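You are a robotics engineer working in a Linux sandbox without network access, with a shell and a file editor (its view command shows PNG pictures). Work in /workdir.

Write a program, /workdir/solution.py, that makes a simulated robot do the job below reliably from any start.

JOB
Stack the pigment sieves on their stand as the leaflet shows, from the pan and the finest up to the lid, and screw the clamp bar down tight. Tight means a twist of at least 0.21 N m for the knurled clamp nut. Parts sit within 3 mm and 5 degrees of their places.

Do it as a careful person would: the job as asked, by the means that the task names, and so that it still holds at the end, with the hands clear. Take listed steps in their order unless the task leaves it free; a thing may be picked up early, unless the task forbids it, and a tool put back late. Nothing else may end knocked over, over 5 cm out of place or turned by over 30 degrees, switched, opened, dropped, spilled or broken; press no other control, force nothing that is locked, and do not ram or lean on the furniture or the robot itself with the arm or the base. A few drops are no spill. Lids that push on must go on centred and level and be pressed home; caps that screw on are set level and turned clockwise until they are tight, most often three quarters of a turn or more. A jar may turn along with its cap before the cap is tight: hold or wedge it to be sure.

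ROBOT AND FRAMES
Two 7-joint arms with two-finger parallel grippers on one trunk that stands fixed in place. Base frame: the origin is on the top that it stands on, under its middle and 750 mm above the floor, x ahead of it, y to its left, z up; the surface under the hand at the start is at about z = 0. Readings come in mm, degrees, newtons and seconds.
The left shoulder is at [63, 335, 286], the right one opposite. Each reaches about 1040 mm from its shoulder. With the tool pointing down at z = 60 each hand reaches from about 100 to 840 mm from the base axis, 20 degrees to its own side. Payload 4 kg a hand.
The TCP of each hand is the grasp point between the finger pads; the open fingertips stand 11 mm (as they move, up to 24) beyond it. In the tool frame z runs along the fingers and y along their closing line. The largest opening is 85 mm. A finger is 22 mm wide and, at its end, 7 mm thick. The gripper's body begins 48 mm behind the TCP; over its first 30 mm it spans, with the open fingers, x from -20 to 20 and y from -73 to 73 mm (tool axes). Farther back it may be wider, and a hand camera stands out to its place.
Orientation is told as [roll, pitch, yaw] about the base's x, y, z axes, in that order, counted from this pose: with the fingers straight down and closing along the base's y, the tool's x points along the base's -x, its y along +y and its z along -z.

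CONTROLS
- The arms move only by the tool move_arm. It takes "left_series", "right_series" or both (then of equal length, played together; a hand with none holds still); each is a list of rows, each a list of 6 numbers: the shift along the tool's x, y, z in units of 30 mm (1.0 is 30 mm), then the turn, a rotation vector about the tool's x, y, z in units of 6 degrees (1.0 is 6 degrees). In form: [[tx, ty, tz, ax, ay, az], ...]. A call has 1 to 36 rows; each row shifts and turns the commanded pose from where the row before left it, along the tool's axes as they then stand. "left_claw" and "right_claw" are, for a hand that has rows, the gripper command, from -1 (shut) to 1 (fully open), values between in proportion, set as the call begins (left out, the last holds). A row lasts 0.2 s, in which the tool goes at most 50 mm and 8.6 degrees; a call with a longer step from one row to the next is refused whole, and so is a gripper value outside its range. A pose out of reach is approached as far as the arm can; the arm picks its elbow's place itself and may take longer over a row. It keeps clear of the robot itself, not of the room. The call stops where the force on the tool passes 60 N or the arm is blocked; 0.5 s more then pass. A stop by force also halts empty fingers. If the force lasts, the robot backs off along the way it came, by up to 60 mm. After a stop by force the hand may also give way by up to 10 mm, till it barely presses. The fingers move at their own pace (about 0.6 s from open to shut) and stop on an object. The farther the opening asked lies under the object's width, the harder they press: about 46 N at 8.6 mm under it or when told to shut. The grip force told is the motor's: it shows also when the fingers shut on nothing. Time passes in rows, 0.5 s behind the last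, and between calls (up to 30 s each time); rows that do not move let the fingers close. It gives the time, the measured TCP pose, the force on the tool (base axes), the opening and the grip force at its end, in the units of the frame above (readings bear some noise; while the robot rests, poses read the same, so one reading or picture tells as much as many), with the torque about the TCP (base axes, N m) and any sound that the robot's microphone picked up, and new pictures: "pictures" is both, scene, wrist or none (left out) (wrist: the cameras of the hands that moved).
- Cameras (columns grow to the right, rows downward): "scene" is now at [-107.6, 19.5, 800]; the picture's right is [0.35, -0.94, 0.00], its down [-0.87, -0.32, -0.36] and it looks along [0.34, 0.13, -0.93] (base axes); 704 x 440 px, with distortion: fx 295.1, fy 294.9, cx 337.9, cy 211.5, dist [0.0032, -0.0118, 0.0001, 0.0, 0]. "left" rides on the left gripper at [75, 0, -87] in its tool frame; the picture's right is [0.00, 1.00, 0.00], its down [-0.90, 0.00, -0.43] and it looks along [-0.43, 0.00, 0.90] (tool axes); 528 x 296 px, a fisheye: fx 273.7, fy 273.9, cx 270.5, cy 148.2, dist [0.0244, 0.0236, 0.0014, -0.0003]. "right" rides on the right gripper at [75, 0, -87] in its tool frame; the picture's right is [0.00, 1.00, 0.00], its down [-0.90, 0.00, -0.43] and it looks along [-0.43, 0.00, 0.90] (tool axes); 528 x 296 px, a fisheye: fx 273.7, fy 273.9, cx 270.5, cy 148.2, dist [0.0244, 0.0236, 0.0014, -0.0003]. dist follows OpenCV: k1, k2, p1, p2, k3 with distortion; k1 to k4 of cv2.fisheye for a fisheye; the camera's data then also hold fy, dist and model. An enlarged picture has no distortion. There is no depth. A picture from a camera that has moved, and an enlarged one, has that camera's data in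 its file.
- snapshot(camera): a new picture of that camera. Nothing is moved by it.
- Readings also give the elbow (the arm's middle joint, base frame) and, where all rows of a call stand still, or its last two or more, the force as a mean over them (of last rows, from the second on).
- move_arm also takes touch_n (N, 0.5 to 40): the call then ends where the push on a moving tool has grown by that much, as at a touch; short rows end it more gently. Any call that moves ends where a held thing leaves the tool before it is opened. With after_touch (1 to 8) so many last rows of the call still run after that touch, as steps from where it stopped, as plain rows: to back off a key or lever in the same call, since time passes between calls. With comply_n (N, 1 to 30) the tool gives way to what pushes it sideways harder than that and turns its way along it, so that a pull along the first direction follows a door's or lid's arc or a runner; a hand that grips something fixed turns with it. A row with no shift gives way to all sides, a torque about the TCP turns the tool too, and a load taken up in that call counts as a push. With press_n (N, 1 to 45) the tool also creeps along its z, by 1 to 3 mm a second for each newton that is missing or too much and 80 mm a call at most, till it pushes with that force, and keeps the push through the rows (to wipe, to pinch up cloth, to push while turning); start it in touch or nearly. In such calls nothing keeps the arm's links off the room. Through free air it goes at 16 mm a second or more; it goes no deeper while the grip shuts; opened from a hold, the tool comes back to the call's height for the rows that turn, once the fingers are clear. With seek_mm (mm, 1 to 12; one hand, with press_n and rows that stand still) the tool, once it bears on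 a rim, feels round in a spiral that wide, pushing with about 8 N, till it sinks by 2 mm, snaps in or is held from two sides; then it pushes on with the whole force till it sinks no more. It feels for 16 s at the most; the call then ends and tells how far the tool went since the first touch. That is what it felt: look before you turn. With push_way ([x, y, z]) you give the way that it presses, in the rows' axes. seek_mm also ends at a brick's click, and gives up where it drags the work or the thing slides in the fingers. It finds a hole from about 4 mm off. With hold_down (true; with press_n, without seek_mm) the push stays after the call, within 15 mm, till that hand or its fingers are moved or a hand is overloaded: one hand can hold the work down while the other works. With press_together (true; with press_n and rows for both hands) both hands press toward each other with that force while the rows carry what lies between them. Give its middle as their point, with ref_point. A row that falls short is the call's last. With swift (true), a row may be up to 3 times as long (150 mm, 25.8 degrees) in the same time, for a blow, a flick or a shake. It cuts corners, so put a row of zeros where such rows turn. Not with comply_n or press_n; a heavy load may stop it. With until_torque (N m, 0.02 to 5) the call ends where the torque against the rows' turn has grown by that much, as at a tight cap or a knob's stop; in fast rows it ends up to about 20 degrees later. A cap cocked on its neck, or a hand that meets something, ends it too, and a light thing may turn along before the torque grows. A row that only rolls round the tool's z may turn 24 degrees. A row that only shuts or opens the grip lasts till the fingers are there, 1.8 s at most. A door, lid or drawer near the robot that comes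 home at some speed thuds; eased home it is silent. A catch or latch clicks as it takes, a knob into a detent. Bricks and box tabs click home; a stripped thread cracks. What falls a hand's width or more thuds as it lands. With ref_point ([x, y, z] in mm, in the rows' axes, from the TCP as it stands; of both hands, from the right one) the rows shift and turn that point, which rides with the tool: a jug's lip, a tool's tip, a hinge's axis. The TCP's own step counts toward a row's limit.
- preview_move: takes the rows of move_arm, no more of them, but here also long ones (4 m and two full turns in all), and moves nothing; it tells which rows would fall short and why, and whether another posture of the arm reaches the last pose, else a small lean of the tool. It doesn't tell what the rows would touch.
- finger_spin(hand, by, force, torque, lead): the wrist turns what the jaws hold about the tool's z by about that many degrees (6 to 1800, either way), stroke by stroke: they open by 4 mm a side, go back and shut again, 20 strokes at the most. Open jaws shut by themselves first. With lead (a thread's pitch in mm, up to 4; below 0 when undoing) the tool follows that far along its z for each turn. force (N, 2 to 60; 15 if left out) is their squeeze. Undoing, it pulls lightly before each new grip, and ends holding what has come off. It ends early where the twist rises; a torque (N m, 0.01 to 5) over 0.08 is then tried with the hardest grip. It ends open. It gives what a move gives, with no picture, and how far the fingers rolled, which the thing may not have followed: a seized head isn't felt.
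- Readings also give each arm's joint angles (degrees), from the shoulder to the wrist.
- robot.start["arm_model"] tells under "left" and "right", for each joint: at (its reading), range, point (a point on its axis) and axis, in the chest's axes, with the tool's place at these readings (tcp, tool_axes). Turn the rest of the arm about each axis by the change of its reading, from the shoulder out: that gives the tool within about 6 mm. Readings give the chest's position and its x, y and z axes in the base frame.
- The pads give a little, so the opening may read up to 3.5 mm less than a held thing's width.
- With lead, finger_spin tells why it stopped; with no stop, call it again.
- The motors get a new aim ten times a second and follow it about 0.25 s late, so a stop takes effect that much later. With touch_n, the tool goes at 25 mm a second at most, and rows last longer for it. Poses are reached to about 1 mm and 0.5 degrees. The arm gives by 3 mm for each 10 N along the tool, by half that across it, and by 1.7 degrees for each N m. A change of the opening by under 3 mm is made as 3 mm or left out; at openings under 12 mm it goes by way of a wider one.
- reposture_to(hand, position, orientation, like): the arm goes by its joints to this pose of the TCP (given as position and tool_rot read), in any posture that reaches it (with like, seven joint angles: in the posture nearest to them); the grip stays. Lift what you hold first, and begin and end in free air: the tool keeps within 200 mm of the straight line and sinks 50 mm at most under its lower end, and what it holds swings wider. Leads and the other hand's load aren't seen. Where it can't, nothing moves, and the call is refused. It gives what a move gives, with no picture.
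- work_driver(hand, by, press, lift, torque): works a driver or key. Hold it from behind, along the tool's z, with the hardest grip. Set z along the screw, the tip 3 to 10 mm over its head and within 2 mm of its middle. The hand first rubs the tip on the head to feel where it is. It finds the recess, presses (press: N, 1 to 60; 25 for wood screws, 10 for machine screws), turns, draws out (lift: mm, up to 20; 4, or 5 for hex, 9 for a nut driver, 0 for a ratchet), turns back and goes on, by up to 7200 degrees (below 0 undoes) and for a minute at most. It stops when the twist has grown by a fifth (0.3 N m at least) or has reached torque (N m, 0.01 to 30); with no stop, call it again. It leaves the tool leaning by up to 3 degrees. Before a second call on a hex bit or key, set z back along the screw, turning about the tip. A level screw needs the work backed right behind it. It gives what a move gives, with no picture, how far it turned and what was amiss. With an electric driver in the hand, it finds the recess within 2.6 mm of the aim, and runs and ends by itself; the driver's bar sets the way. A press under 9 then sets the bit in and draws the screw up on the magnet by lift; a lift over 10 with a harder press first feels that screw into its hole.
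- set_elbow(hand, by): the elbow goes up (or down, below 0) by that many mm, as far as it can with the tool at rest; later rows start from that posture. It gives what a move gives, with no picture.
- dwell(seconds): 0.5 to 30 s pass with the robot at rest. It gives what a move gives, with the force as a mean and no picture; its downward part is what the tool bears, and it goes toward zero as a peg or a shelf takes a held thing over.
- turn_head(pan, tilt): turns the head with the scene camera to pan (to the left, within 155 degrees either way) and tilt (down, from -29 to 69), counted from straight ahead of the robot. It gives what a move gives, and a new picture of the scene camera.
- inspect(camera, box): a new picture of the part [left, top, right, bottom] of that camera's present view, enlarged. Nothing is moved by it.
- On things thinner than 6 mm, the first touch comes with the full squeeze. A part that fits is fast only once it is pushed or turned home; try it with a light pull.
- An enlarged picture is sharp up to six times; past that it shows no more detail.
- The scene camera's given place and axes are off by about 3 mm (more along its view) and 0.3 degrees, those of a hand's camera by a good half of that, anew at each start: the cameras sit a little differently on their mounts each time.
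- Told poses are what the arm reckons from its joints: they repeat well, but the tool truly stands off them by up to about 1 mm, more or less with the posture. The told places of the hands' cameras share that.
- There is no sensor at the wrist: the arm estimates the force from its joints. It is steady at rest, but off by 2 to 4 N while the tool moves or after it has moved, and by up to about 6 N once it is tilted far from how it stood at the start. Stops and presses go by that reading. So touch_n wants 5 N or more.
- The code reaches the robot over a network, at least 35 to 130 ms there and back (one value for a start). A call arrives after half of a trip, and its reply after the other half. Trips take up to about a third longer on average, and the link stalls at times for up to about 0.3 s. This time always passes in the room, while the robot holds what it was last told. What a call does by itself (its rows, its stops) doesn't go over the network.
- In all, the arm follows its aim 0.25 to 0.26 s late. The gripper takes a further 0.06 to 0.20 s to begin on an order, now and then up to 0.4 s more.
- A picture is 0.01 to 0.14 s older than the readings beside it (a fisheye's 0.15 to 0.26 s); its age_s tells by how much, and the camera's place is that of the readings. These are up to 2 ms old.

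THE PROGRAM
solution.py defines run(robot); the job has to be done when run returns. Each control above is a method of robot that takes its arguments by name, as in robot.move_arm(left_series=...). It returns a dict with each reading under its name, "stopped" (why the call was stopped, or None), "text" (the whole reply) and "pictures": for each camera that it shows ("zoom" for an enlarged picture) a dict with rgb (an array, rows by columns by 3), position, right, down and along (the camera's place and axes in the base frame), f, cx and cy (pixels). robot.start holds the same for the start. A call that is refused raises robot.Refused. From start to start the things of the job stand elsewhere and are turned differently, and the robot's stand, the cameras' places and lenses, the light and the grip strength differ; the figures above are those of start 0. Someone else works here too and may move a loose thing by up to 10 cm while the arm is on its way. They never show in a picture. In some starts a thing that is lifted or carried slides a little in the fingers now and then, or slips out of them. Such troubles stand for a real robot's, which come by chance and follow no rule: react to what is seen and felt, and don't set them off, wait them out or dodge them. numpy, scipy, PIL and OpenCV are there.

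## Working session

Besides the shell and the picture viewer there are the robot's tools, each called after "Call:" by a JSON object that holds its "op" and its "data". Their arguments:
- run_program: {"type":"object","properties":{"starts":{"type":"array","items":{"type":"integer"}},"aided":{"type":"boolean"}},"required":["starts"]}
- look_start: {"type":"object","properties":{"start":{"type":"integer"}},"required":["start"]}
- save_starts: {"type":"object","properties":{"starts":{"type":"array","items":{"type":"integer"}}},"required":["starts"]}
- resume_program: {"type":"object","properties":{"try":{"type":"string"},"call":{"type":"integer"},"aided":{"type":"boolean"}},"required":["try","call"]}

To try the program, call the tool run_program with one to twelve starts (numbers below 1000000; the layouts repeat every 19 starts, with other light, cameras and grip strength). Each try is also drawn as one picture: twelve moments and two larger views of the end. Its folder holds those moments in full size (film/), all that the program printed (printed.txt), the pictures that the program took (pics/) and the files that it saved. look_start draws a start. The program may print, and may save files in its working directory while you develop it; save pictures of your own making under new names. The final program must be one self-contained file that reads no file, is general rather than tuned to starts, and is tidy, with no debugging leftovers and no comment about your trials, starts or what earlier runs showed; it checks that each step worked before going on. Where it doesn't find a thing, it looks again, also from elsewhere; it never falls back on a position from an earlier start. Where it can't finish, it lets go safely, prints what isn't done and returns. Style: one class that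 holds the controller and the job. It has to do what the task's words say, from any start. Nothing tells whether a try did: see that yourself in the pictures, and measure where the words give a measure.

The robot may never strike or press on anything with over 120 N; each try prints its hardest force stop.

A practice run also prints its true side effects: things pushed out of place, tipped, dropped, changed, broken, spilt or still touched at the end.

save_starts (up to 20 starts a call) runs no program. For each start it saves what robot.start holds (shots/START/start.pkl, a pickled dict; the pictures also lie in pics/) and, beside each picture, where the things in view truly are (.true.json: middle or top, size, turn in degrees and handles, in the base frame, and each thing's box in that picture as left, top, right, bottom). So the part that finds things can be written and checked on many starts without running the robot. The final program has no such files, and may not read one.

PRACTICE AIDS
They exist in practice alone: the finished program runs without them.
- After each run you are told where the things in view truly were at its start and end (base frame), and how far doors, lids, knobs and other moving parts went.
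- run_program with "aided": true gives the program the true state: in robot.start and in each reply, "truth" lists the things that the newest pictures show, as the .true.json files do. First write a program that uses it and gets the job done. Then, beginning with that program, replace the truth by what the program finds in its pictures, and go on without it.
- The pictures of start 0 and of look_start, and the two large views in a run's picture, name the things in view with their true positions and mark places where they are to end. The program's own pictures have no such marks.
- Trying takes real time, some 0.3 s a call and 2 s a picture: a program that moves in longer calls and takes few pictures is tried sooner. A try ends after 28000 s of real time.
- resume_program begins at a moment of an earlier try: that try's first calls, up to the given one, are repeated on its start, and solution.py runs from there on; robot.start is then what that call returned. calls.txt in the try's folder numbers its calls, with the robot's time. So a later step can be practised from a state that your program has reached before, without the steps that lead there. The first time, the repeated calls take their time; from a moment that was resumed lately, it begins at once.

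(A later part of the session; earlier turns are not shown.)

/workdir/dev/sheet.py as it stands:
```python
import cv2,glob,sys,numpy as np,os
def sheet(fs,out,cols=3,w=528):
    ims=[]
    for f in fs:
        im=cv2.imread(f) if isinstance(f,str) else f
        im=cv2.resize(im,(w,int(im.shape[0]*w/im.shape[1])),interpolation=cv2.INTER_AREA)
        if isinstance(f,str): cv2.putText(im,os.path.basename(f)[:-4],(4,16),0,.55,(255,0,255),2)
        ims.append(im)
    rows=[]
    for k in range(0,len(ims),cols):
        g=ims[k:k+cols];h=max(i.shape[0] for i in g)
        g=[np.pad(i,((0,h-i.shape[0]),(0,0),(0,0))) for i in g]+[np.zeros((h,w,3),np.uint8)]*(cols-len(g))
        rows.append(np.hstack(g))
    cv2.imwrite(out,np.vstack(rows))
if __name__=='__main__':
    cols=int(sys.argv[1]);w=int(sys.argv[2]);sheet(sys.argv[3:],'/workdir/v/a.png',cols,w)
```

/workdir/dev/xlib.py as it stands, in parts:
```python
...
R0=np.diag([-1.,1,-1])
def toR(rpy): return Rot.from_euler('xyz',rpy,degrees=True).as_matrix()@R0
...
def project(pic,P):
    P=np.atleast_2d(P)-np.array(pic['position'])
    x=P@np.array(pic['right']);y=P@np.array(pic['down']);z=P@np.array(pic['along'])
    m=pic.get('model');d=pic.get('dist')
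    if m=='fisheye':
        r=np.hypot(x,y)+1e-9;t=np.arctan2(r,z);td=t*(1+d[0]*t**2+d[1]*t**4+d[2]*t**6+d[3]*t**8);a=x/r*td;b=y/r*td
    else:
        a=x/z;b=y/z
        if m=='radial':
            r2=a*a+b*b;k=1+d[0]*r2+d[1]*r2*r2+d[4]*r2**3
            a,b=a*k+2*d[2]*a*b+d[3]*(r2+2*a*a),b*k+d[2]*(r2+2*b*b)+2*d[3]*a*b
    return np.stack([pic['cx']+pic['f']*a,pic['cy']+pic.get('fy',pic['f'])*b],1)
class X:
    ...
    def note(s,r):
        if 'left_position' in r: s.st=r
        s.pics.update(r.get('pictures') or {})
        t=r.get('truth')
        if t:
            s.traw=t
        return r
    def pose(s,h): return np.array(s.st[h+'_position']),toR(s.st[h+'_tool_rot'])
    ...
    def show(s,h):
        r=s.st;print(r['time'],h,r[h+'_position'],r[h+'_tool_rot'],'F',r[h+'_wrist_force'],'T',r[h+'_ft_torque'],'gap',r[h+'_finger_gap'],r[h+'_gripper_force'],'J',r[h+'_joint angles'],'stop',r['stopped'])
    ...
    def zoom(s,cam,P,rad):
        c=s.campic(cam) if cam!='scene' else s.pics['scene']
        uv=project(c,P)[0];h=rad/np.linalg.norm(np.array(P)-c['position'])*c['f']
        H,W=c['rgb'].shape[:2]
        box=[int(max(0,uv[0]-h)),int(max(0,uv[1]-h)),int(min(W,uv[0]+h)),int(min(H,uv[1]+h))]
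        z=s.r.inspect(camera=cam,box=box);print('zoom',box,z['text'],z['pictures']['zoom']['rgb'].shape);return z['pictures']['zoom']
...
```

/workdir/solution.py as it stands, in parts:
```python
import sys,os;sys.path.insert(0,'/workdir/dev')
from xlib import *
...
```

Call:
{"op": "run_program", "data": {"starts": [1], "aided": true}}

```text
start 1: the program ran to its end; ended at 53 s after 50 calls; force stops 0; side effects: none; picture: runs/005_start1/film.png
truly, at the start (base frame, mm): steel pan middle [441.0, -119.0, 27.0], turned -50.0 degrees; blue test sieve middle [222.0, 236.0, 25.0], turned 108.0 degrees; green test sieve middle [205.0, -256.0, 25.0], turned 8.0 degrees; yellow test sieve middle [451.0, 45.0, 25.0], turned 102.0 degrees; orange test sieve middle [506.0, -373.0, 21.0], turned -177.0 degrees; red test sieve middle [209.0, 76.0, 25.0], turned -36.0 degrees; sieve lid middle [309.0, 309.0, 22.0], turned -1.0 degrees; clamp bar middle [206.0, -129.0, 17.0], turned -63.0 degrees; knurled clamp nut middle [373.0, -389.0, 18.0], turned -116.0 degrees; knurled clamp nut middle [361.0, -303.0, 18.0], turned -29.0 degrees; pigment sieves leaflet middle [652.0, 12.0, 133.0], turned -100.0 degrees; sieve stand middle [330.0, -50.0, 110.0], turned -90.0 degrees; pigment sieves work board middle [345.0, -50.0, 5.0], turned -90.0 degrees; wet room sliding door middle [559.0, -873.0, 311.0], slid to 1060.0 (shut 0.0, open 1060.0)
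truly, at the end (base frame, mm): steel pan middle [441.0, -119.0, 27.0], turned -50.0 degrees; blue test sieve middle [222.0, 236.0, 25.0], turned 108.0 degrees; green test sieve middle [205.0, -256.0, 25.0], turned 8.0 degrees; yellow test sieve middle [451.0, 45.0, 25.0], turned 102.0 degrees; orange test sieve middle [506.0, -373.0, 21.0], turned -177.0 degrees; red test sieve middle [209.0, 76.0, 25.0], turned -36.0 degrees; sieve lid middle [309.0, 309.0, 22.0], turned -1.0 degrees; clamp bar middle [206.0, -129.0, 17.0], turned -63.0 degrees; knurled clamp nut middle [373.0, -389.0, 18.0], turned -116.0 degrees; knurled clamp nut middle [361.0, -303.0, 18.0], turned -29.0 degrees; sieve stand middle [330.0, -50.0, 110.0], turned -90.0 degrees; pigment sieves work board middle [345.0, -50.0, 5.0], turned -90.0 degrees; pigment sieves leaflet middle [652.0, 12.0, 133.0], turned -100.0 degrees
truly, parts that move: wet room sliding door slides from 0 (shut) to 1060 (open) mm: 1060 at the start, 1060 to 1060 on the way, 1060 at the end
gap 85.1 0.1 J [10.8, 38.3, 35.6, 94.1, -58.9, 105.4, -31.9] stop None
36.9 left [456.1, 176.5, 74.4] [0.0, -58.8, -107.9] F [-1.3, -0.9, -0.1] T [-0.18, 0.04, 0.31] gap 85.1 0.1 J [6.7, 59.8, 29.5, 98.6, -65.6, 92.0, -11.7] stop None
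zoom [270, 100, 350, 181] 6.31 times; it has an f, cx and cy of its own (528, 528, 3)
zoom [189, 108, 277, 197] 5.72 times; it has an f, cx and cy of its own (528, 528, 3)
zoom [288, 122, 355, 189] 7.20 times; it has an f, cx and cy of its own (528, 528, 3)
38.8 left [457.7, 174.6, 235.6] [0.1, -58.3, -107.8] F [-0.7, 0.4, -2.5] T [-0.38, -0.05, 0.1] gap 85.1 0.1 J [9.5, 41.3, 33.4, 96.5, -59.3, 101.3, -28.2] stop None
zoom [168, 118, 246, 196] 6.32 times; it has an f, cx and cy of its own (528, 528, 3)
zoom [216, 131, 280, 195] 7.20 times; it has an f, cx and cy of its own (528, 528, 3)
40.1 left [457.5, 176.2, 324.5] [-0.4, -58.2, -107.9] F [-0.6, 0.4, -2.3] T [-0.4, -0.03, 0.22] gap 85.1 0.1 J [6.8, 32.9, 28.9, 89.8, -56.3, 106.2, -40.9] stop None
42.6 left [411.2, 279.2, 317.2] [0.4, -57.1, -152.0] F [-0.9, 0.0, -1.0] T [0.07, 0.06, -0.02] gap 85.1 0.0 J [-32.1, 56.9, -62.0, 65.2, 1.5, 117.6, -59.1] stop None
44.6 left [391.8, 323.0, 63.2] [0.2, -56.6, -170.0] F [-0.9, 1.6, 0.7] T [0.07, -0.28, 0.27] gap 85.1 0.0 J [-27.9, 77.6, -54.1, 72.9, 27.4, 104.6, -39.3] stop None
zoom [219, 100, 318, 198] 5.23 times; it has an f, cx and cy of its own (528, 528, 3)
zoom [284, 127, 357, 200] 6.88 times; it has an f, cx and cy of its own (528, 528, 3)
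47.4 left [391.8, 323.0, 251.0] [0.2, -56.5, -170.3] F [-2.0, 1.5, -0.3] T [-0.07, -0.23, 0.16] gap 85.1 0.1 J [-17.1, 50.7, -27.6, 70.0, 3.1, 117.6, -21.9] stop None
49.8 right [455.6, -203.1, 265.9] [0.1, -58.7, 100.1] F [2.3, -1.0, 0.4] T [0.1, 0.31, 0.3] gap 85.1 0.0 J [6.1, 36.2, 35.2, 100.2, -59.5, 101.3, -30.9] stop None
51.5 right [456.3, -204.3, 67.2] [0.1, -58.3, 99.7] F [1.8, -0.5, 1.1] T [-0.13, 0.22, 0.14] gap 85.1 0.1 J [2.2, 59.2, 29.5, 103.9, -68.1, 89.1, -9.4] stop None
zoom [222, 98, 320, 196] 5.28 times; it has an f, cx and cy of its own (528, 528, 3)
zoom [306, 100, 414, 208] 4.28 times; it has an f, cx and cy of its own (528, 528, 3)
53.1 right [454.9, -203.0, 226.1] [-0.3, -58.4, 100.4] F [2.5, -0.2, 0.8] T [-0.06, 0.14, 0.35] gap 85.1 0.1 J [5.8, 40.1, 34.9, 102.6, -60.7, 98.4, -25.5] stop None
zoom [302, 132, 370, 201] 7.20 times; it has an f, cx and cy of its own (528, 528, 3)
zoom [354, 122, 431, 199] 5.53 times; it has an f, cx and cy of its own (528, 528, 3)
```

```bash
cd /workdir; cut -c1-420 runs/005_start1/printed.txt | grep -v '^zoom'| sed -n '20,52p' | sed 's/ T \[[^]]*\] gap [0-9. ]*/ /'; cat > dev/side.py <<'EOF'
import sys;sys.path.insert(0,'/workdir/dev')
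from xlib import *
from sheet import sheet
def side(z,P,rad,tag,g=5):
    c=np.array(z['position']);v=P-c;v[2]=0;v/=np.linalg.norm(v);u=np.array([v[1],-v[0],0])
    S=264/rad;a=(np.arange(528)-264)/S;A,B=np.meshgrid(a,a)
    T=P+A[...,None]*u-B[...,None]*np.array([0,0,1])
    uv=project(z,T.reshape(-1,3)).reshape(A.shape+(2,)).astype(np.float32)
    im=cv2.remap(z['rgb'][:,:,::-1],uv[...,0],uv[...,1],cv2.INTER_LINEAR);o=im.copy()
    for k in range(-60,300,g):
        cv2.line(o,(int(264+k*S),0),(int(264+k*S),528),(0,255,0),1);cv2.line(o,(0,int(264-(k-P[2])*S)),(528,int(264-(k-P[2])*S)),(0,255,0),1)
    im=cv2.addWeighted(im,.75,o,.25,0)
    for k in range(-60,300,g):
        cv2.putText(im,str(k),(int(264+k*S),522),0,.35,(0,0,255));cv2.putText(im,str(k),(0,int(264-(k-P[2])*S)),0,.35,(0,0,255))
    cv2.putText(im,f'{tag} cam z {c[2]:.0f} d {np.linalg.norm(c-P):.0f}',(30,15),0,.5,(255,0,255),2)
    return im
if __name__=='__main__':
    log=pickle.load(open(sys.argv[1],'rb'))
    sheet([side(z,P,min(rad,40),tag) for tag,z,P,rad in log if tag in ('yellow','ring','stud1','lid','blue','pan2','ring2','stud1b','stud2b')],'/workdir/v/a.png',3,528)
EOF
python3 dev/side.py runs/005_start1/log.pkl
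```

```text
right_elbow: [191.2, -278.0, 681.9]
chest position: [-0.1, -0.1, 285.7]
chest axes: [[1.0, 0.0, 0.0], [0.0, 1.0, 0.0], [0.0, 0.0, 1.0]]
head pan, tilt: [-4.4, 60.7]
7.5 left [399.9, 249.6, 374.0] [0.1, -0.1, 179.5] F [-1.0, 0.6, 0.5] J [48.3, 4.8, 39.3, 90.1, -3.1, 86.2, -8.4] stop None
8.3 left [399.9, 249.6, 374.0] [0.1, -0.1, 179.5] F [-1.1, 0.1, 0.5] J [48.3, 4.8, 39.3, 90.1, -3.1, 86.2, -8.4] stop None
9.0 left [399.9, 249.6, 374.0] [0.1, -0.1, 179.5] F [-0.9, 0.1, 0.3] J [48.3, 4.8, 39.3, 90.1, -3.1, 86.2, -8.4] stop None
9.8 left [399.9, 249.6, 374.0] [0.1, -0.1, 179.5] F [-1.1, 0.2, 0.4] J [48.3, 4.8, 39.3, 90.1, -3.1, 86.2, -8.4] stop None
10.6 left [399.9, 249.6, 374.0] [0.1, -0.1, 179.5] F [-0.9, 0.1, 0.6] J [48.3, 4.8, 39.3, 90.1, -3.1, 86.2, -8.4] stop None
11.3 left [400.0, 249.7, 373.1] [0.1, -0.1, 179.5] F [-1.2, 0.3, 0.3] J [48.3, 4.9, 39.3, 90.2, -3.2, 86.1, -8.4] stop None
12.1 left [399.9, 249.3, 371.9] [0.1, -0.1, 179.5] F [-1.1, 0.1, 0.7] J [48.3, 4.9, 39.3, 90.4, -3.2, 85.9, -8.4] stop None
12.8 left [399.8, 249.4, 370.8] [0.1, -0.1, 179.5] F [-0.9, 0.2, 1.2] J [48.3, 4.9, 39.3, 90.6, -3.2, 85.7, -8.3] stop None
13.6 left [399.9, 249.7, 369.6] [0.1, -0.1, 179.5] F [-0.1, 0.2, 1.5] J [48.3, 4.9, 39.3, 90.8, -3.2, 85.5, -8.3] stop None
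14.3 left [399.8, 249.8, 368.4] [0.1, -0.1, 179.5] F [0.0, 0.1, 1.0] J [48.3, 4.9, 39.3, 91.0, -3.2, 85.3, -8.3] stop None
15.1 left [399.7, 249.6, 367.6] [0.1, -0.1, 179.5] F [-0.1, 0.6, 1.3] J [48.3, 4.9, 39.2, 91.2, -3.2, 85.1, -8.3] stop None
16.2 left [400.0, 249.4, 349.7] [0.0, -0.1, 179.5] F [-0.2, -0.4, 1.0] J [47.9, 5.4, 39.0, 94.0, -3.4, 81.9, -8.1] stop None
17.4 left [400.1, 250.2, 331.5] [0.0, -0.1, 179.5] F [-0.7, -0.3, 0.8] J [47.5, 5.9, 38.8, 96.9, -3.8, 78.6, -7.5] stop None
18.6 left [399.6, 250.2, 314.2] [0.0, -0.1, 179.5] F [0.4, -1.0, 1.1] J [47.1, 6.4, 38.6, 99.6, -4.2, 75.4, -7.1] stop None
19.7 left [399.9, 250.4, 295.3] [0.0, -0.1, 179.5] F [-0.8, -0.9, 2.2] J [46.5, 7.3, 38.3, 102.3, -4.8, 72.1, -6.4] stop None
20.7 left [399.2, 249.4, 341.8] [0.1, 0.0, 180.0] F [0.0, 0.1, -1.1] J [46.9, 5.2, 37.7, 95.6, -3.3, 80.3, -8.7] stop None
21.4 left [400.2, 250.4, 339.1] [0.0, -0.1, -180.0] F [-0.1, -0.5, -0.9] J [46.6, 5.6, 37.8, 95.7, -3.5, 80.0, -8.3] stop None
22.2 left [400.1, 249.3, 340.2] [0.0, -0.1, 180.0] F [0.4, -0.4, -0.8] J [46.7, 5.6, 37.7, 95.5, -3.5, 80.2, -8.5] stop None
22.9 left [400.3, 250.4, 340.2] [0.0, -0.1, -180.0] F [0.4, -0.5, -0.5] J [46.6, 5.5, 37.8, 95.6, -3.5, 80.2, -8.4] stop None
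24.5 left [400.3, 250.3, 340.2] [0.0, -0.1, -180.0] F [0.1, -0.6, -0.7] J [46.6, 5.5, 37.8, 95.5, -3.5, 80.2, -8.4] stop None
{'stopped': None, 'text': 'left hand would fall short: row 2 (row 2: joint 4 at its end (1 is at the shoulder); short by 113.0 mm and 0.0 degrees; no clear posture reaches the last pose from here; it does with the tool turned by [30.0, 0.0, 0.0] degrees about the base axes)', 'left hand would fall short': 'row 2 (row 2: joint 4 at its end (1 is at the shoulder); short by 113.0 mm and 0.0 degrees; no clear posture rea
{'stopped': None, 'text': 'every row is in reach', 'every row is in reach': '', 'truth': [{'name': 'steel pan', 'centre': [441.0, -119.0, 27.0], 'size': [54.0, 54.0, 32.0], 'yaw': -50.0, 'tilt': 0, 'foot_top_z': [11.0, 43.0]}, {'name': 'blue test sieve', 'centre': [222.0, 236.0, 25.0], 'size': [54.0, 54.0, 28.0], 'yaw': 108.0, 'tilt': 0, 'foot_top_z': [11.0, 39.0]}, {'name': 'green test sieve', 'centre': [205.0, -256
27.4 left [400.1, 250.8, 374.6] [0.3, 0.2, -99.6] F [-0.9, -1.0, -0.7] J [50.0, 4.5, 40.9, 90.3, -2.8, 85.9, -89.4] stop None
30.3 right [399.7, -349.3, 350.7] [0.2, 0.0, 90.3] F [-0.5, -0.7, 0.2] J [33.2, 3.9, 39.9, 95.2, -2.5, 82.0, -82.7] stop None
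32.3 right [400.1, -350.4, 349.5] [-0.2, 0.2, 139.8] F [-0.1, -0.4, 1.4] J [29.6, 3.5, 36.0, 95.6, -2.2, 81.3, -33.6] stop None
33.1 right [400.0, -350.3, 349.5] [-0.3, 0.2, 139.6] F [-0.1, -0.5, 1.4] J [29.7, 3.5, 36.1, 95.6, -2.2, 81.3, -33.7] stop None
35.4 left [457.1, 175.5, 274.4] [0.2, -58.5, -108.4] F [-1.4, 0.9, -1.2] J [10.8, 38.3, 35.6, 94.1, -58.9, 105.4, -31.9] stop None
36.9 left [456.1, 176.5, 74.4] [0.0, -58.8, -107.9] F [-1.3, -0.9, -0.1] J [6.7, 59.8, 29.5, 98.6, -65.6, 92.0, -11.7] stop None
38.8 left [457.7, 174.6, 235.6] [0.1, -58.3, -107.8] F [-0.7, 0.4, -2.5] J [9.5, 41.3, 33.4, 96.5, -59.3, 101.3, -28.2] stop None
```

View /workdir/v/a.png

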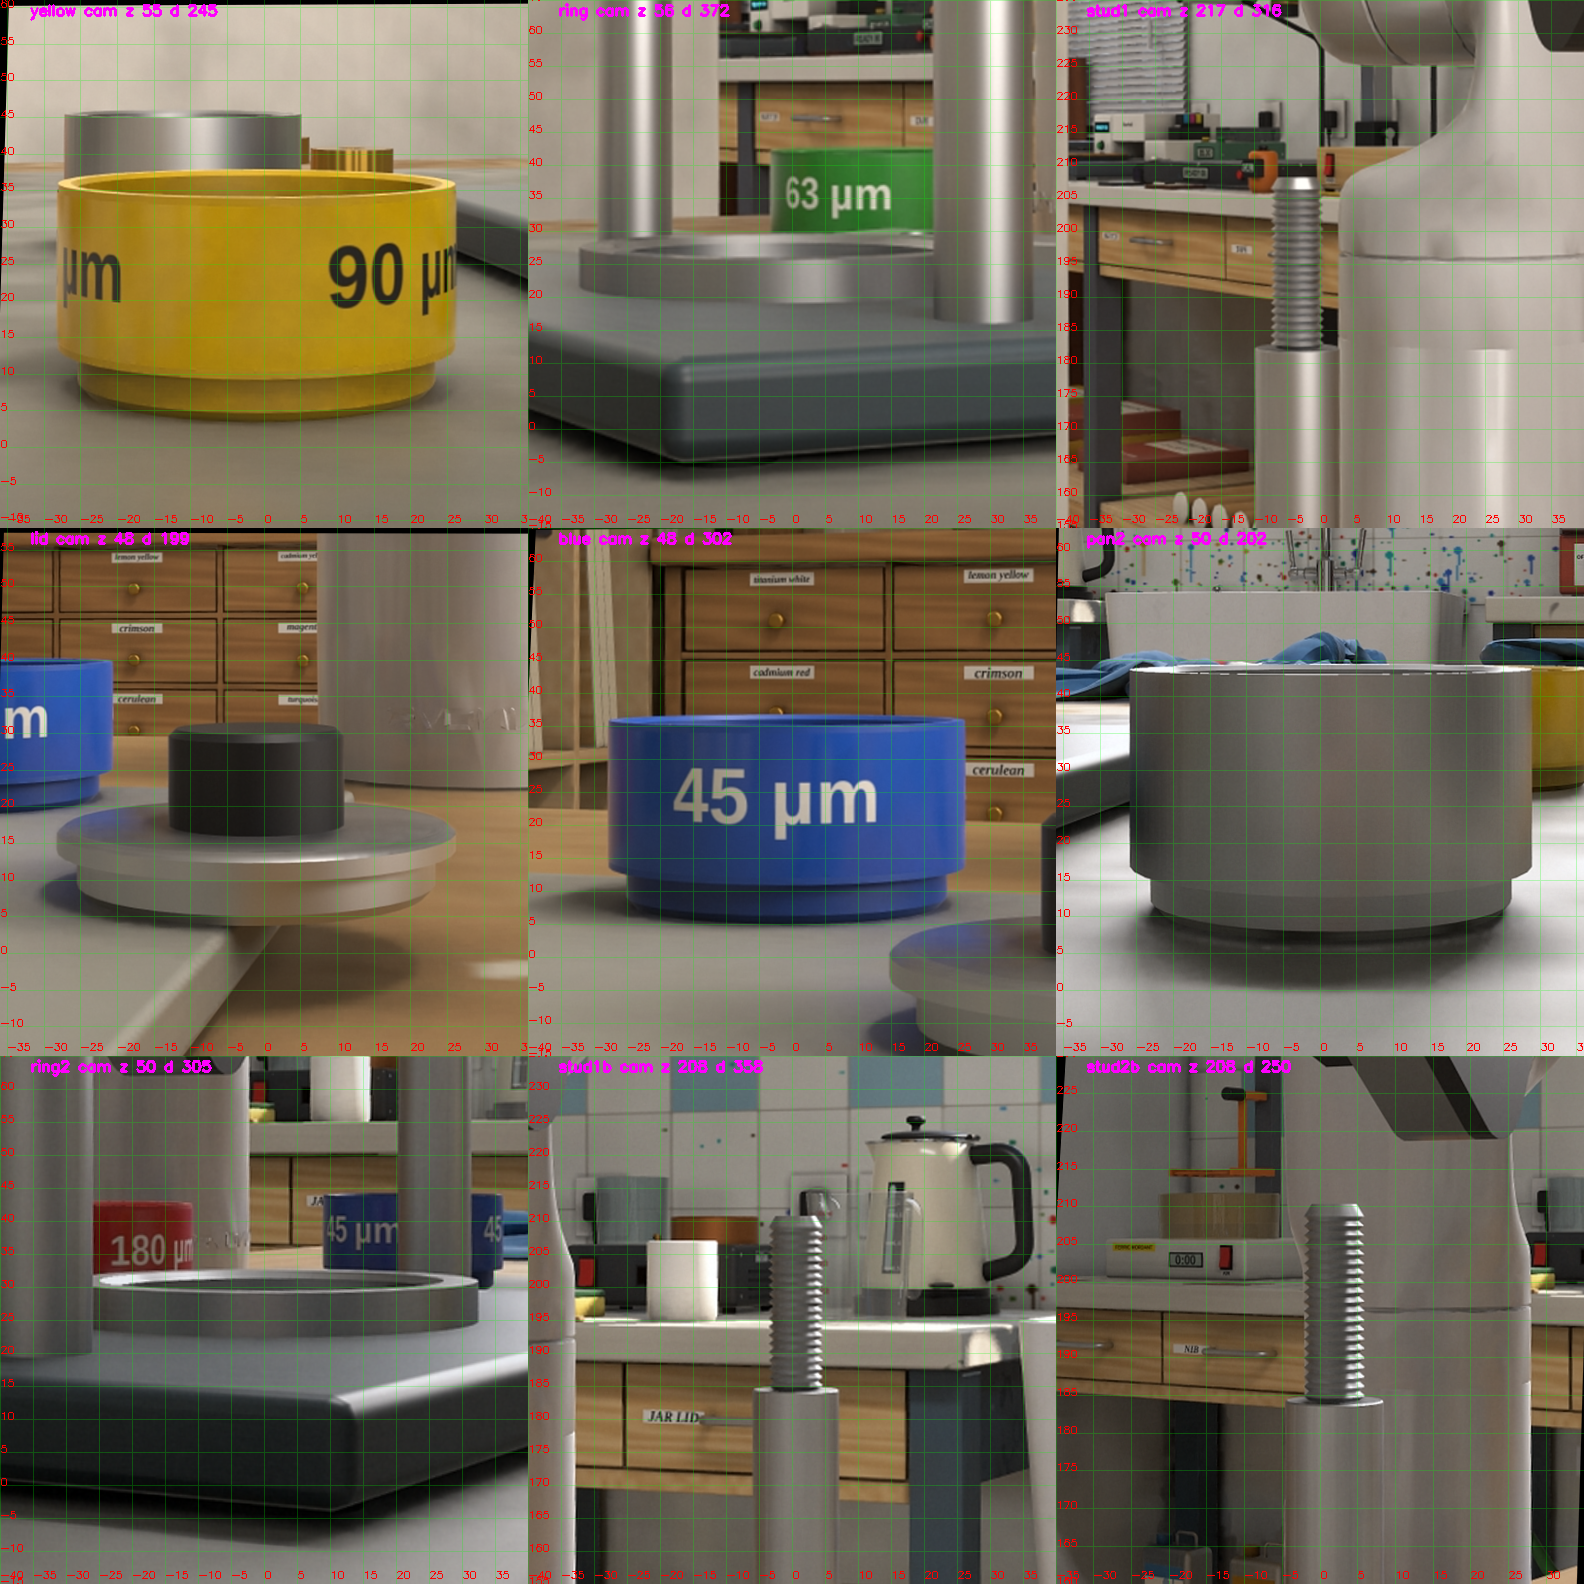

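```bash
cd /workdir; python3 - <<'EOF'
import sys;sys.path.insert(0,'/workdir/dev')
from xlib import *
np.set_printoptions(precision=0,suppress=True,linewidth=200)
def box(x0,x1,y0,y1,z0,z1,s=3):
    g=[np.linspace(a,b,int(np.ceil((b-a)/s))+1) for a,b in((x0,x1),(y0,y1),(z0,z1))]
    return np.stack(np.meshgrid(*g),-1).reshape(-1,3)
def hand(gap):
    h=gap/2;tip=np.interp(gap,[0,27,54,70,85],[24,24,20.5,17,11])
    P=[box(-11,11,h,h+15,tip-40,tip),box(-15,15,h,h+34,tip-60,tip-40),box(-15,15,h,73,-92,tip-60),box(-20,20,0,43,-100,-45),box(-55,-30,0,18,-118,-80),box(37,98,0,14,-124,-79),box(33,79,0,47,-162,-137)]
    a=np.radians(np.arange(0,181,5))
    for z in range(-100,-260,-5):P.append(np.c_[39*np.cos(a),39*np.sin(a),a*0+z])
    P=np.vstack(P);return np.vstack([P,P*[1,-1,1]])
H=hand(66)
for top in (57,79,101):
  print('top',top,' pitch rows -30..30, yaw cols 0..90 (0: camera across post line)')
  for pitch in range(-30,31,5):
    row=[]
    for yaw in range(0,91,5):
        R=toR([0,pitch,yaw]);g=np.array([0,0,top-9.])
        p=g-R[:,2]*11
        W=H@R.T+p
        dz=np.maximum(W[:,2]-210,0)
        r=np.where(W[:,2]<186,6.5,4)
        d=np.hypot(np.hypot(W[:,0],np.abs(W[:,1])-62),dz)-r
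        row.append(d.min())
    print('%4d'%pitch,np.array(row))
EOF
```

```text
top 57  pitch rows -30..30, yaw cols 0..90 (0: camera across post line)
 -30 [-3. -6. -6. -5. -6. -6. -6. -6. -6. -6. -6. -6. -6. -6. -5. -5. -6. -6. -6.]
 -25 [-6. -6. -6. -5. -6. -6. -6. -6. -6. -6. -6. -6. -6. -6. -5. -5. -6. -6. -6.]
 -20 [-6. -6. -6. -5. -6. -6. -6. -6. -6. -6. -6. -5. -6. -6. -5. -3. -2. -3. -3.]
 -15 [-6. -6. -6. -5. -6. -6. -6. -6. -6. -6. -6. -6. -5. -5. -5. -4. -6. -6. -6.]
 -10 [-6. -6. -6. -5. -6. -6. -6. -4. -2. -2.  1. -1. -3. -4. -5. -6. -6. -6. -6.]
  -5 [-6. -6. -6. -5. -6. -4.  1.  3.  2. -2. -3. -3. -3. -4. -3. -4. -6. -6. -6.]
   0 [-6. -6. -5. -5. -0.  5.  3. -0. -3. -3. -3. -3. -3. -4. -3. -4. -6. -5. -5.]
   5 [-6. -6. -6. -5. -6. -4.  1. -0. -4. -3. -3. -4. -3. -4. -3. -5. -6. -6. -6.]
  10 [-6. -6. -6. -5. -6. -6. -6. -4. -3. -4. -2. -3. -3. -4. -5. -6. -6. -6. -6.]
  15 [-6. -6. -6. -5. -6. -6. -6. -6. -6. -6. -6. -6. -5. -5. -5. -5. -6. -6. -6.]
  20 [-6. -6. -6. -5. -6. -6. -6. -6. -6. -6. -6. -5. -6. -6. -5. -5. -6. -6. -6.]
  25 [-6. -6. -6. -5. -6. -6. -6. -6. -6. -6. -6. -6. -6. -6. -5. -5. -6. -6. -6.]
  30 [-3. -6. -6. -5. -6. -6. -6. -6. -6. -6. -6. -6. -6. -6. -5. -5. -6. -6. -6.]
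top 79  pitch rows -30..30, yaw cols 0..90 (0: camera across post line)
 -30 [-3. -6. -6. -5. -6. -6. -6. -6. -6. -6. -6. -6. -6. -6. -5. -5. -6. -6. -6.]
 -25 [-6. -6. -6. -5. -6. -6. -6. -6. -6. -6. -6. -6. -6. -6. -5. -5. -6. -6. -6.]
 -20 [-6. -6. -6. -5. -6. -6. -6. -6. -6. -6. -6. -5. -6. -6. -5. -3. -2. -3. -3.]
 -15 [-6. -6. -6. -5. -6. -6. -6. -6. -6. -6. -6. -5. -5. -5. -5. -4. -6. -6. -6.]
 -10 [-6. -6. -6. -5. -6. -6. -6. -4. -2. -2.  2.  1. -0. -2. -3. -4. -6. -6. -6.]
  -5 [-6. -6. -6. -5. -6. -4.  1.  3.  3.  1.  1.  0.  0. -0. -0. -4. -6. -6. -6.]
   0 [-6. -6. -5. -5. -0.  5.  7.  5.  4.  4.  4.  4.  4.  2. -2. -4. -6. -5. -5.]
   5 [-6. -6. -6. -5. -6. -4.  1.  3.  5.  8.  9.  9.  7.  2. -3. -5. -6. -6. -6.]
  10 [-6. -6. -6. -5. -6. -6. -6. -4. -2. -2.  2.  1. -0. -2. -3. -5. -6. -6. -6.]
  15 [-6. -6. -6. -5. -6. -6. -6. -6. -6. -6. -6. -5. -5. -5. -5. -5. -6. -6. -6.]
  20 [-6. -6. -6. -5. -6. -6. -6. -6. -6. -6. -6. -5. -6. -6. -5. -5. -5. -6. -6.]
  25 [-6. -6. -6. -5. -6. -6. -6. -6. -6. -6. -6. -6. -6. -6. -5. -5. -6. -6. -6.]
  30 [-3. -6. -6. -5. -6. -6. -6. -6. -6. -6. -6. -6. -6. -6. -5. -5. -6. -6. -6.]
top 101  pitch rows -30..30, yaw cols 0..90 (0: camera across post line)
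 -30 [-3. -6. -6. -5. -6. -6. -6. -6. -6. -6. -6. -6. -6. -6. -5. -5. -6. -6. -6.]
 -25 [-6. -6. -6. -5. -6. -6. -6. -6. -6. -6. -6. -6. -6. -6. -5. -5. -6. -6. -6.]
 -20 [-6. -6. -6. -5. -6. -6. -6. -6. -6. -6. -6. -5. -6. -5. -3. -1. -2. -3. -3.]
 -15 [-6. -6. -6. -5. -6. -6. -6. -6. -6. -6. -5. -2. -3. -3. -2. -4. -6. -6. -6.]
 -10 [-6. -6. -6. -5. -6. -6. -6. -3. -1.  1.  5.  3.  2.  1. -0. -4. -6. -6. -6.]
  -5 [-6. -6. -6. -5. -6. -3.  1.  4.  6.  9. 12. 11. 10.  6.  1. -4. -5. -6. -6.]
   0 [-6. -6. -5. -5. -0.  5.  9. 11. 14. 17. 15. 11.  7.  2. -2. -4. -6. -5. -5.]
   5 [-6. -6. -6. -5. -6. -3.  1.  4.  6.  9. 12. 11.  7.  2. -3. -5. -5. -5. -6.]
  10 [-6. -6. -6. -5. -6. -6. -6. -3. -1.  1.  5.  3.  2.  1. -3. -5. -5. -6. -6.]
  15 [-6. -6. -6. -5. -6. -6. -6. -6. -6. -6. -5. -2. -3. -3. -3. -5. -5. -6. -6.]
  20 [-6. -6. -6. -5. -6. -6. -6. -6. -6. -6. -6. -5. -6. -5. -3. -5. -5. -6. -6.]
  25 [-6. -6. -6. -5. -6. -6. -6. -6. -6. -6. -6. -6. -6. -6. -5. -5. -6. -6. -6.]
  30 [-3. -6. -6. -5. -6. -6. -6. -6. -6. -6. -6. -6. -6. -6. -5. -5. -6. -6. -6.]
```

```bash
cd /workdir; cat >> dev/xlib.py <<'EOF'
SH={'left':np.array([60,335,286.]),'right':np.array([60,-335,286.])}
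def wrap(a): return (a+180)%360-180
def tipz(g): return np.sqrt(57.15**2-(g/2-5.1)**2)-32.2
def claw(g): return float(np.clip(g/42.5-1,-1,1))
def split(R):
    u=-R[:,2];a=np.cross([0,0,1],u);n=np.linalg.norm(a)
    lean=a/max(n,1e-9)*np.arctan2(n,u[2]);M=Rot.from_rotvec(-lean).as_matrix()@R@R0
    return lean,np.degrees(np.arctan2(M[1,0],M[0,0]))
def join(lean,yaw): return Rot.from_rotvec(lean).as_matrix()@toR([0,0,yaw])
def azim(h,p,R):
    w=p-309*R[:,2]-SH[h];return np.degrees(np.arctan2(w[1],w[0]))
def twist(h,p,R): return wrap(split(R)[1]-180-azim(h,p,R))
def go(s,h,p,R=None,step=45,show=True,**kw):
    p0,Rc=s.pose(h);p=np.array(p,float)
    if R is None:R=Rc
    l0,y0=split(Rc);l1,y1=split(R);t0=twist(h,p0,Rc);j7=s.st[h+'_joint angles'][6]*(1 if h=='right' else -1)
    if abs(t0)>110 and t0*j7<0:t0-=360*np.sign(t0)
    dy=twist(h,p,R)-t0+azim(h,p,R)-azim(h,p0,Rc)
    n=int(max(1,np.ceil(np.linalg.norm(p-p0)/step),np.ceil(np.hypot(abs(dy),np.degrees(np.linalg.norm(l1-l0)))/7.5)))
    rows=[];pc=p0
    for i in range(1,n+1):
        t=i/n;pn=p0+(p-p0)*t;Rn=join(l0+(l1-l0)*t,y0+dy*t)
        rows.append([float(v) for v in np.r_[Rc.T@(pn-pc)/30,Rot.from_matrix(Rc.T@Rn).as_rotvec(degrees=True)/6]]);pc,Rc=pn,Rn
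    if 'gap' in kw: kw[h+'_claw']=claw(kw.pop('gap'))
    pics=kw.pop('pictures',None)
    for k in range(0,n,36):
        if pics and k+36>=n:kw['pictures']=pics
        r=s.note(s.r.move_arm(**{h+'_series':rows[k:k+36]},**kw))
        if r['stopped']:break
    if show:s.show(h)
    return r
X.go=go
def grip(s,h,g):
    r=s.note(s.r.move_arm(**{h+'_series':[[0]*6],h+'_claw':claw(g)}));s.show(h);return r
X.grip=grip
def extra(r):
    return [l for l in r['text'].split('\n') if not l.startswith(('left_','right_','chest','head','time'))]
def tru(s,name): return [t for t in s.traw if name in t['name']]
X.tru=tru
EOF
cat > solution.py <<'EOF'
import sys,os;sys.path.insert(0,'/workdir/dev')
from xlib import *
def run(robot):
    x=X(robot);T={t['name']:t for t in robot.start['truth']}
    S=np.array(T['sieve stand']['centre'][:2])
    park={'left':[400,340,380],'right':[400,-340,380]}
    for h in park: x.go(h,park[h],toR([0,0,180]))
    top=31
    for name,hgt,w in (('steel pan',26,54),('blue test sieve',22,54),('green test sieve',22,54),('yellow test sieve',22,54),('orange test sieve',22,54),('red test sieve',22,54),('sieve lid',16,24)):
        t=T[name];h='left' if t['centre'][1]>S[1] else 'right';c=np.array(t['centre']);depth=13 if w>30 else 10
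        z=t['foot_top_z'][1]-depth+tipz(w)
        R=toR([0,0,180])
        x.go(h,[c[0],c[1],280],R,gap=w+14)
        x.go(h,[c[0],c[1],z+70],R,pictures='wrist');x.zoom(h,c,45)
        x.go(h,[c[0],c[1],z],R,step=20);x.grip(h,0)
        x.go(h,[c[0],c[1],280],R)
        R=toR([0,0,180+(-28 if h=='left' else 28)])
        x.go(h,[S[0],S[1],280],R)
        top+=hgt;z=top-depth+tipz(w)
        x.go(h,[S[0],S[1],z+30],R,step=25,pictures='wrist');x.zoom(h,[S[0],S[1],top],65)
        x.go(h,[S[0],S[1],z+9],R)
        print('expect z',z)
        r=x.go(h,[S[0],S[1],z-3],R,step=2,touch_n=8);print(extra(r))
        x.grip(h,w+10)
        x.go(h,[S[0],S[1],z+50],R,pictures='wrist');x.zoom(h,[S[0],S[1],top],50)
        print(x.tru(name))
        x.go(h,[S[0],S[1],280],R);x.go(h,park[h],toR([0,0,180]))
    t=T['clamp bar'];c=np.array(t['centre']);h='right';R=toR([0,0,t['yaw']]);z=23-9+tipz(24)
    x.go(h,[c[0],c[1],280],R,gap=40);x.go(h,[c[0],c[1],z+100],R,pictures='wrist');x.zoom(h,c,90)
    x.go(h,[c[0],c[1],z],R,step=20);x.grip(h,0);x.go(h,[c[0],c[1],280],R)
    R=toR([0,0,270]);x.go(h,[S[0],S[1],280],R);z=196-9+tipz(24)
    x.go(h,[S[0],S[1],z+34],R,pictures='wrist');x.zoom(h,[S[0],S[1],220],80)
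    print('expect z',z)
    r=x.go(h,[S[0],S[1],z-3],R,step=2,touch_n=8);print(extra(r))
    x.grip(h,36);x.go(h,[S[0],S[1],300],R,pictures='wrist');x.zoom(h,[S[0],S[1],196],80);print(x.tru('bar'))
    x.go(h,park[h],toR([0,0,180]))
EOF
```

```text
(no output)
```

Call:
{"op": "run_program", "data": {"starts": [12], "aided": true}}

```text
start 12: the program ran to its end; ended at 198 s after 128 calls; force stops 0; side effects: none; picture: runs/006_start12/film.png
truly, at the start (base frame, mm): steel pan middle [402.0, 43.0, 27.0], turned 67.0 degrees; blue test sieve middle [618.0, -305.0, 25.0], turned 165.0 degrees; green test sieve middle [650.0, 271.0, 25.0], turned 110.0 degrees; yellow test sieve middle [485.0, -198.0, 25.0], turned -119.0 degrees; orange test sieve middle [555.0, 171.0, 25.0], turned -106.0 degrees; red test sieve middle [545.0, -385.0, 25.0], turned -92.0 degrees; sieve lid middle [394.0, -297.0, 22.0], turned 87.0 degrees; clamp bar middle [631.0, -151.0, 17.0], turned 90.0 degrees; knurled clamp nut middle [557.0, 321.0, 9.0], turned 153.0 degrees; knurled clamp nut middle [457.0, 325.0, 7.0], turned -85.0 degrees; pigment sieves leaflet middle [220.0, 39.0, 133.0], turned 93.0 degrees; sieve stand middle [520.0, -50.0, 110.0], turned 90.0 degrees; pigment sieves work board middle [505.0, -50.0, 5.0], turned 90.0 degrees
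truly, at the end (base frame, mm): steel pan middle [520.0, -50.0, 41.0], turned 39.0 degrees; blue test sieve middle [521.0, -51.0, 65.0], turned -167.0 degrees; green test sieve middle [520.0, -50.0, 86.0], turned 81.0 degrees; yellow test sieve middle [520.0, -50.0, 108.0], turned -91.0 degrees; orange test sieve middle [520.0, -51.0, 130.0], turned -133.0 degrees; red test sieve middle [520.0, -50.0, 152.0], turned -64.0 degrees; sieve lid middle [520.0, -50.0, 171.0], turned 116.0 degrees; clamp bar middle [520.0, -50.0, 190.0], turned -90.0 degrees; knurled clamp nut middle [557.0, 321.0, 9.0], turned 153.0 degrees; knurled clamp nut middle [457.0, 325.0, 7.0], turned -85.0 degrees
 34.4 0.1 J [23.5, 33.8, -14.3, 65.9, 7.9, 81.2, -8.7] stop None
169.7 right [400.8, -338.7, 381.2] [0.0, -0.1, -179.7] F [1.3, -0.6, 1.1] T [0.03, 0.3, 0.01] gap 34.4 0.2 J [-3.4, 3.8, -1.9, 88.9, 0.1, 87.4, 1.9] stop None
173.6 right [631.6, -153.2, 279.8] [-0.2, 0.2, 89.6] F [0.5, -1.1, 1.0] T [0.04, 0.1, -0.07] gap 40.3 0.0 J [21.0, 42.3, 9.4, 49.3, -6.1, 88.7, -104.3] stop None
175.1 right [629.6, -150.5, 138.0] [0.1, 0.3, 90.1] F [0.3, -1.6, 0.1] T [0.28, 0.14, 0.01] gap 40.3 0.0 J [21.8, 47.3, 9.1, 66.2, -7.0, 67.3, -102.8] stop None
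zoom [157, 9, 379, 232] 2.07 times; it has an f, cx and cy of its own (528, 528, 3)
176.7 right [631.8, -150.4, 38.4] [0.1, -0.2, 90.1] F [0.5, 0.0, 1.0] T [0.05, 0.19, -0.1] gap 40.3 0.0 J [20.7, 54.5, 7.1, 71.0, -7.4, 54.9, -102.2] stop None
177.8 right [631.6, -150.5, 38.3] [0.1, -0.2, 90.1] F [0.3, -0.5, 1.4] T [0.13, 0.14, -0.09] gap 24.1 39.1 J [20.7, 54.5, 7.1, 71.0, -7.4, 54.9, -102.2] stop None
180.4 right [631.1, -151.9, 278.9] [0.1, -0.2, 90.1] F [1.4, -1.7, 1.0] T [0.2, 0.31, 0.02] gap 24.1 39.2 J [20.8, 42.4, 9.4, 49.1, -6.6, 88.9, -103.6] stop None
185.7 right [520.1, -48.4, 279.6] [0.4, 0.0, -90.1] F [0.9, -1.5, 1.1] T [0.15, 0.21, 0.1] gap 24.1 38.8 J [15.3, 36.3, -32.0, 65.7, 18.8, 82.5, 45.5] stop None
186.5 right [520.1, -50.8, 245.5] [-0.1, 0.0, -90.1] F [-1.1, 0.1, -0.4] T [0.0, -0.07, 0.16] gap 24.1 38.8 J [14.6, 37.6, -31.6, 70.0, 19.0, 77.5, 45.0] stop None
zoom [107, 23, 432, 296] 1.31 times; it has an f, cx and cy of its own (528, 528, 3)
expect z 211.5319354508552
190.9 right [519.8, -50.1, 211.3] [0.0, -0.1, -90.2] F [-0.5, -2.2, 5.4] T [0.35, 0.04, 0.05] gap 24.1 38.8 J [14.7, 39.1, -30.9, 73.9, 20.0, 72.4, 43.9] stop None
["right joints allow a turn about the tool's z of: [270.0, -150.0]"]
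193.4 right [519.7, -50.1, 212.4] [-0.1, -0.1, -90.1] F [0.9, -1.4, 1.2] T [0.15, 0.21, 0.03] gap 36.1 0.1 J [14.7, 39.1, -30.9, 73.7, 19.8, 72.6, 44.0] stop None
194.4 right [519.7, -50.9, 298.0] [0.2, 0.2, -89.6] F [-0.9, 0.4, 0.8] T [-0.11, -0.07, 0.03] gap 36.1 0.1 J [15.3, 35.6, -31.8, 63.3, 18.0, 85.3, 46.9] stop None
zoom [162, 21, 378, 236] 2.17 times; it has an f, cx and cy of its own (528, 528, 3)
[{'name': 'clamp bar', 'centre': [520.0, -50.0, 190.0], 'size': [152.0, 24.0, 12.0], 'yaw': -90.0, 'tilt': 0, 'foot_top_z': [184.0, 196.0]}]
197.8 right [399.8, -339.8, 381.1] [0.1, -0.1, 179.8] F [0.8, -1.3, 1.1] T [0.13, 0.08, -0.11] gap 36.1 0.1 J [-10.9, 4.0, -10.0, 88.9, 0.8, 87.4, 0.7] stop None
```

```bash
cd /workdir; grep -A5 expect runs/006_start12/printed.txt | grep -v zoom | sed 's/ J \[[^]]*\]//' | cut -c1-200; python3 dev/sheet.py 5 350 runs/006_start12/pics/*zoom.png
```

```text
expect z 64.5874274804143
26.8 left [519.7, -49.1, 65.6] [0.0, -0.1, 152.1] F [0.3, 4.0, 5.7] T [-0.33, 0.45, -0.02] gap 54.0 38.9 stop None
["left joints allow a turn about the tool's z of: [220.0, -190.0]"]
28.2 left [519.6, -49.2, 65.6] [-0.1, -0.2, 152.1] F [1.9, 1.6, 0.6] T [-0.28, 0.39, -0.02] gap 64.1 0.0 stop None
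29.1 left [519.9, -51.1, 110.8] [0.1, 0.1, 151.6] F [1.7, 0.4, -0.6] T [-0.08, 0.4, -0.13] gap 64.1 0.1 stop None
--
expect z 86.5874274804143
50.4 right [521.0, -50.0, 87.5] [0.2, 0.1, -152.0] F [0.0, -1.8, 7.2] T [0.05, 0.28, -0.07] gap 53.5 38.7 stop None
["right joints allow a turn about the tool's z of: [210.0, -220.0]"]
51.7 right [521.0, -50.2, 87.5] [0.3, 0.1, -152.0] F [1.8, -1.4, 1.9] T [0.19, 0.32, -0.03] gap 64.4 0.1 stop None
53.4 right [519.1, -49.3, 132.7] [-0.2, 0.1, -152.0] F [-0.2, -0.5, 1.9] T [-0.01, -0.01, -0.03] gap 64.4 0.1 stop None
--
expect z 108.5874274804143
74.6 left [520.1, -50.3, 108.2] [0.0, 0.3, 152.1] F [0.2, 1.7, 4.4] T [0.09, 0.15, -0.02] gap 54.0 38.9 stop None
["left joints allow a turn about the tool's z of: [220.0, -190.0]"]
76.0 left [520.1, -50.3, 108.1] [0.0, 0.3, 152.0] F [0.9, 0.7, 0.5] T [0.05, 0.11, -0.01] gap 63.6 0.0 stop None
76.9 left [519.6, -51.2, 156.0] [0.3, -0.2, 152.0] F [0.3, -0.8, 0.0] T [0.12, 0.03, -0.11] gap 63.6 0.0 stop None
--
expect z 130.5874274804143
97.4 right [520.3, -49.4, 130.7] [0.1, -0.1, -151.9] F [-1.0, -3.5, 7.1] T [0.22, 0.14, 0.08] gap 53.5 38.6 stop None
["right joints allow a turn about the tool's z of: [210.0, -220.0]"]
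98.8 right [520.3, -49.3, 130.6] [0.1, -0.1, -151.9] F [0.5, -2.2, 1.7] T [0.23, 0.1, 0.07] gap 64.4 0.0 stop None
100.5 right [519.2, -50.7, 176.6] [0.4, 0.2, -152.4] F [0.7, -1.2, 1.3] T [0.16, 0.17, 0.1] gap 64.4 0.2 stop None
--
expect z 152.5874274804143
121.6 left [520.0, -50.1, 152.5] [0.0, -0.2, 152.1] F [0.0, 1.2, 6.1] T [0.06, 0.18, 0.04] gap 53.5 39.1 stop None
["left joints allow a turn about the tool's z of: [220.0, -190.0]"]
123.0 left [520.0, -50.1, 152.4] [0.1, -0.2, 152.1] F [1.1, 0.2, 1.1] T [0.02, 0.16, 0.06] gap 64.4 0.0 stop None
124.0 left [519.9, -49.6, 200.2] [-0.2, 0.3, 151.6] F [1.3, 0.3, -0.8] T [-0.09, 0.23, -0.01] gap 64.4 0.2 stop None
--
expect z 174.5874274804143
144.6 right [520.5, -49.5, 174.6] [0.0, 0.0, -151.8] F [-0.8, -2.3, 5.2] T [0.13, -0.05, 0.02] gap 54.0 39.2 stop None
["right joints allow a turn about the tool's z of: [210.0, -220.0]"]
145.5 right [519.9, -49.4, 171.8] [0.0, 0.0, -151.8] F [2.0, -1.7, 1.5] T [0.18, 0.28, -0.04] gap 64.1 0.1 stop None
146.5 right [520.4, -51.1, 225.1] [0.0, 0.0, -151.8] F [1.2, -0.9, 0.2] T [-0.03, 0.24, -0.06] gap 64.1 0.0 stop None
--
expect z 197.5319354508552
164.1 right [520.7, -50.3, 198.4] [-0.1, 0.1, -151.6] F [-0.4, -1.7, 2.3] T [0.12, 0.07, 0.13] gap 24.1 38.9 stop stopped in row 6 (right hand): the force on the tool changed by as much as was asked; 
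["right joints allow a turn about the tool's z of: [210.0, -220.0]", "stopped in row 6 (right hand): the force on the tool changed by as much as was asked; the commanded pose now lies on the row's lin
165.0 right [520.7, -50.3, 198.3] [-0.1, 0.1, -151.6] F [-0.4, -1.4, 1.8] T [0.11, 0.08, 0.13] gap 34.4 0.1 stop None
166.0 right [519.0, -49.5, 248.0] [0.0, 0.1, -152.1] F [-1.1, 0.3, -0.2] T [-0.19, -0.12, 0.14] gap 34.4 0.0 stop None
--
expect z 211.5319354508552
190.9 right [519.8, -50.1, 211.3] [0.0, -0.1, -90.2] F [-0.5, -2.2, 5.4] T [0.35, 0.04, 0.05] gap 24.1 38.8 stop None
["right joints allow a turn about the tool's z of: [270.0, -150.0]"]
193.4 right [519.7, -50.1, 212.4] [-0.1, -0.1, -90.1] F [0.9, -1.4, 1.2] T [0.15, 0.21, 0.03] gap 36.1 0.1 stop None
194.4 right [519.7, -50.9, 298.0] [0.2, 0.2, -89.6] F [-0.9, 0.4, 0.8] T [-0.11, -0.07, 0.03] gap 36.1 0.1 stop None
```

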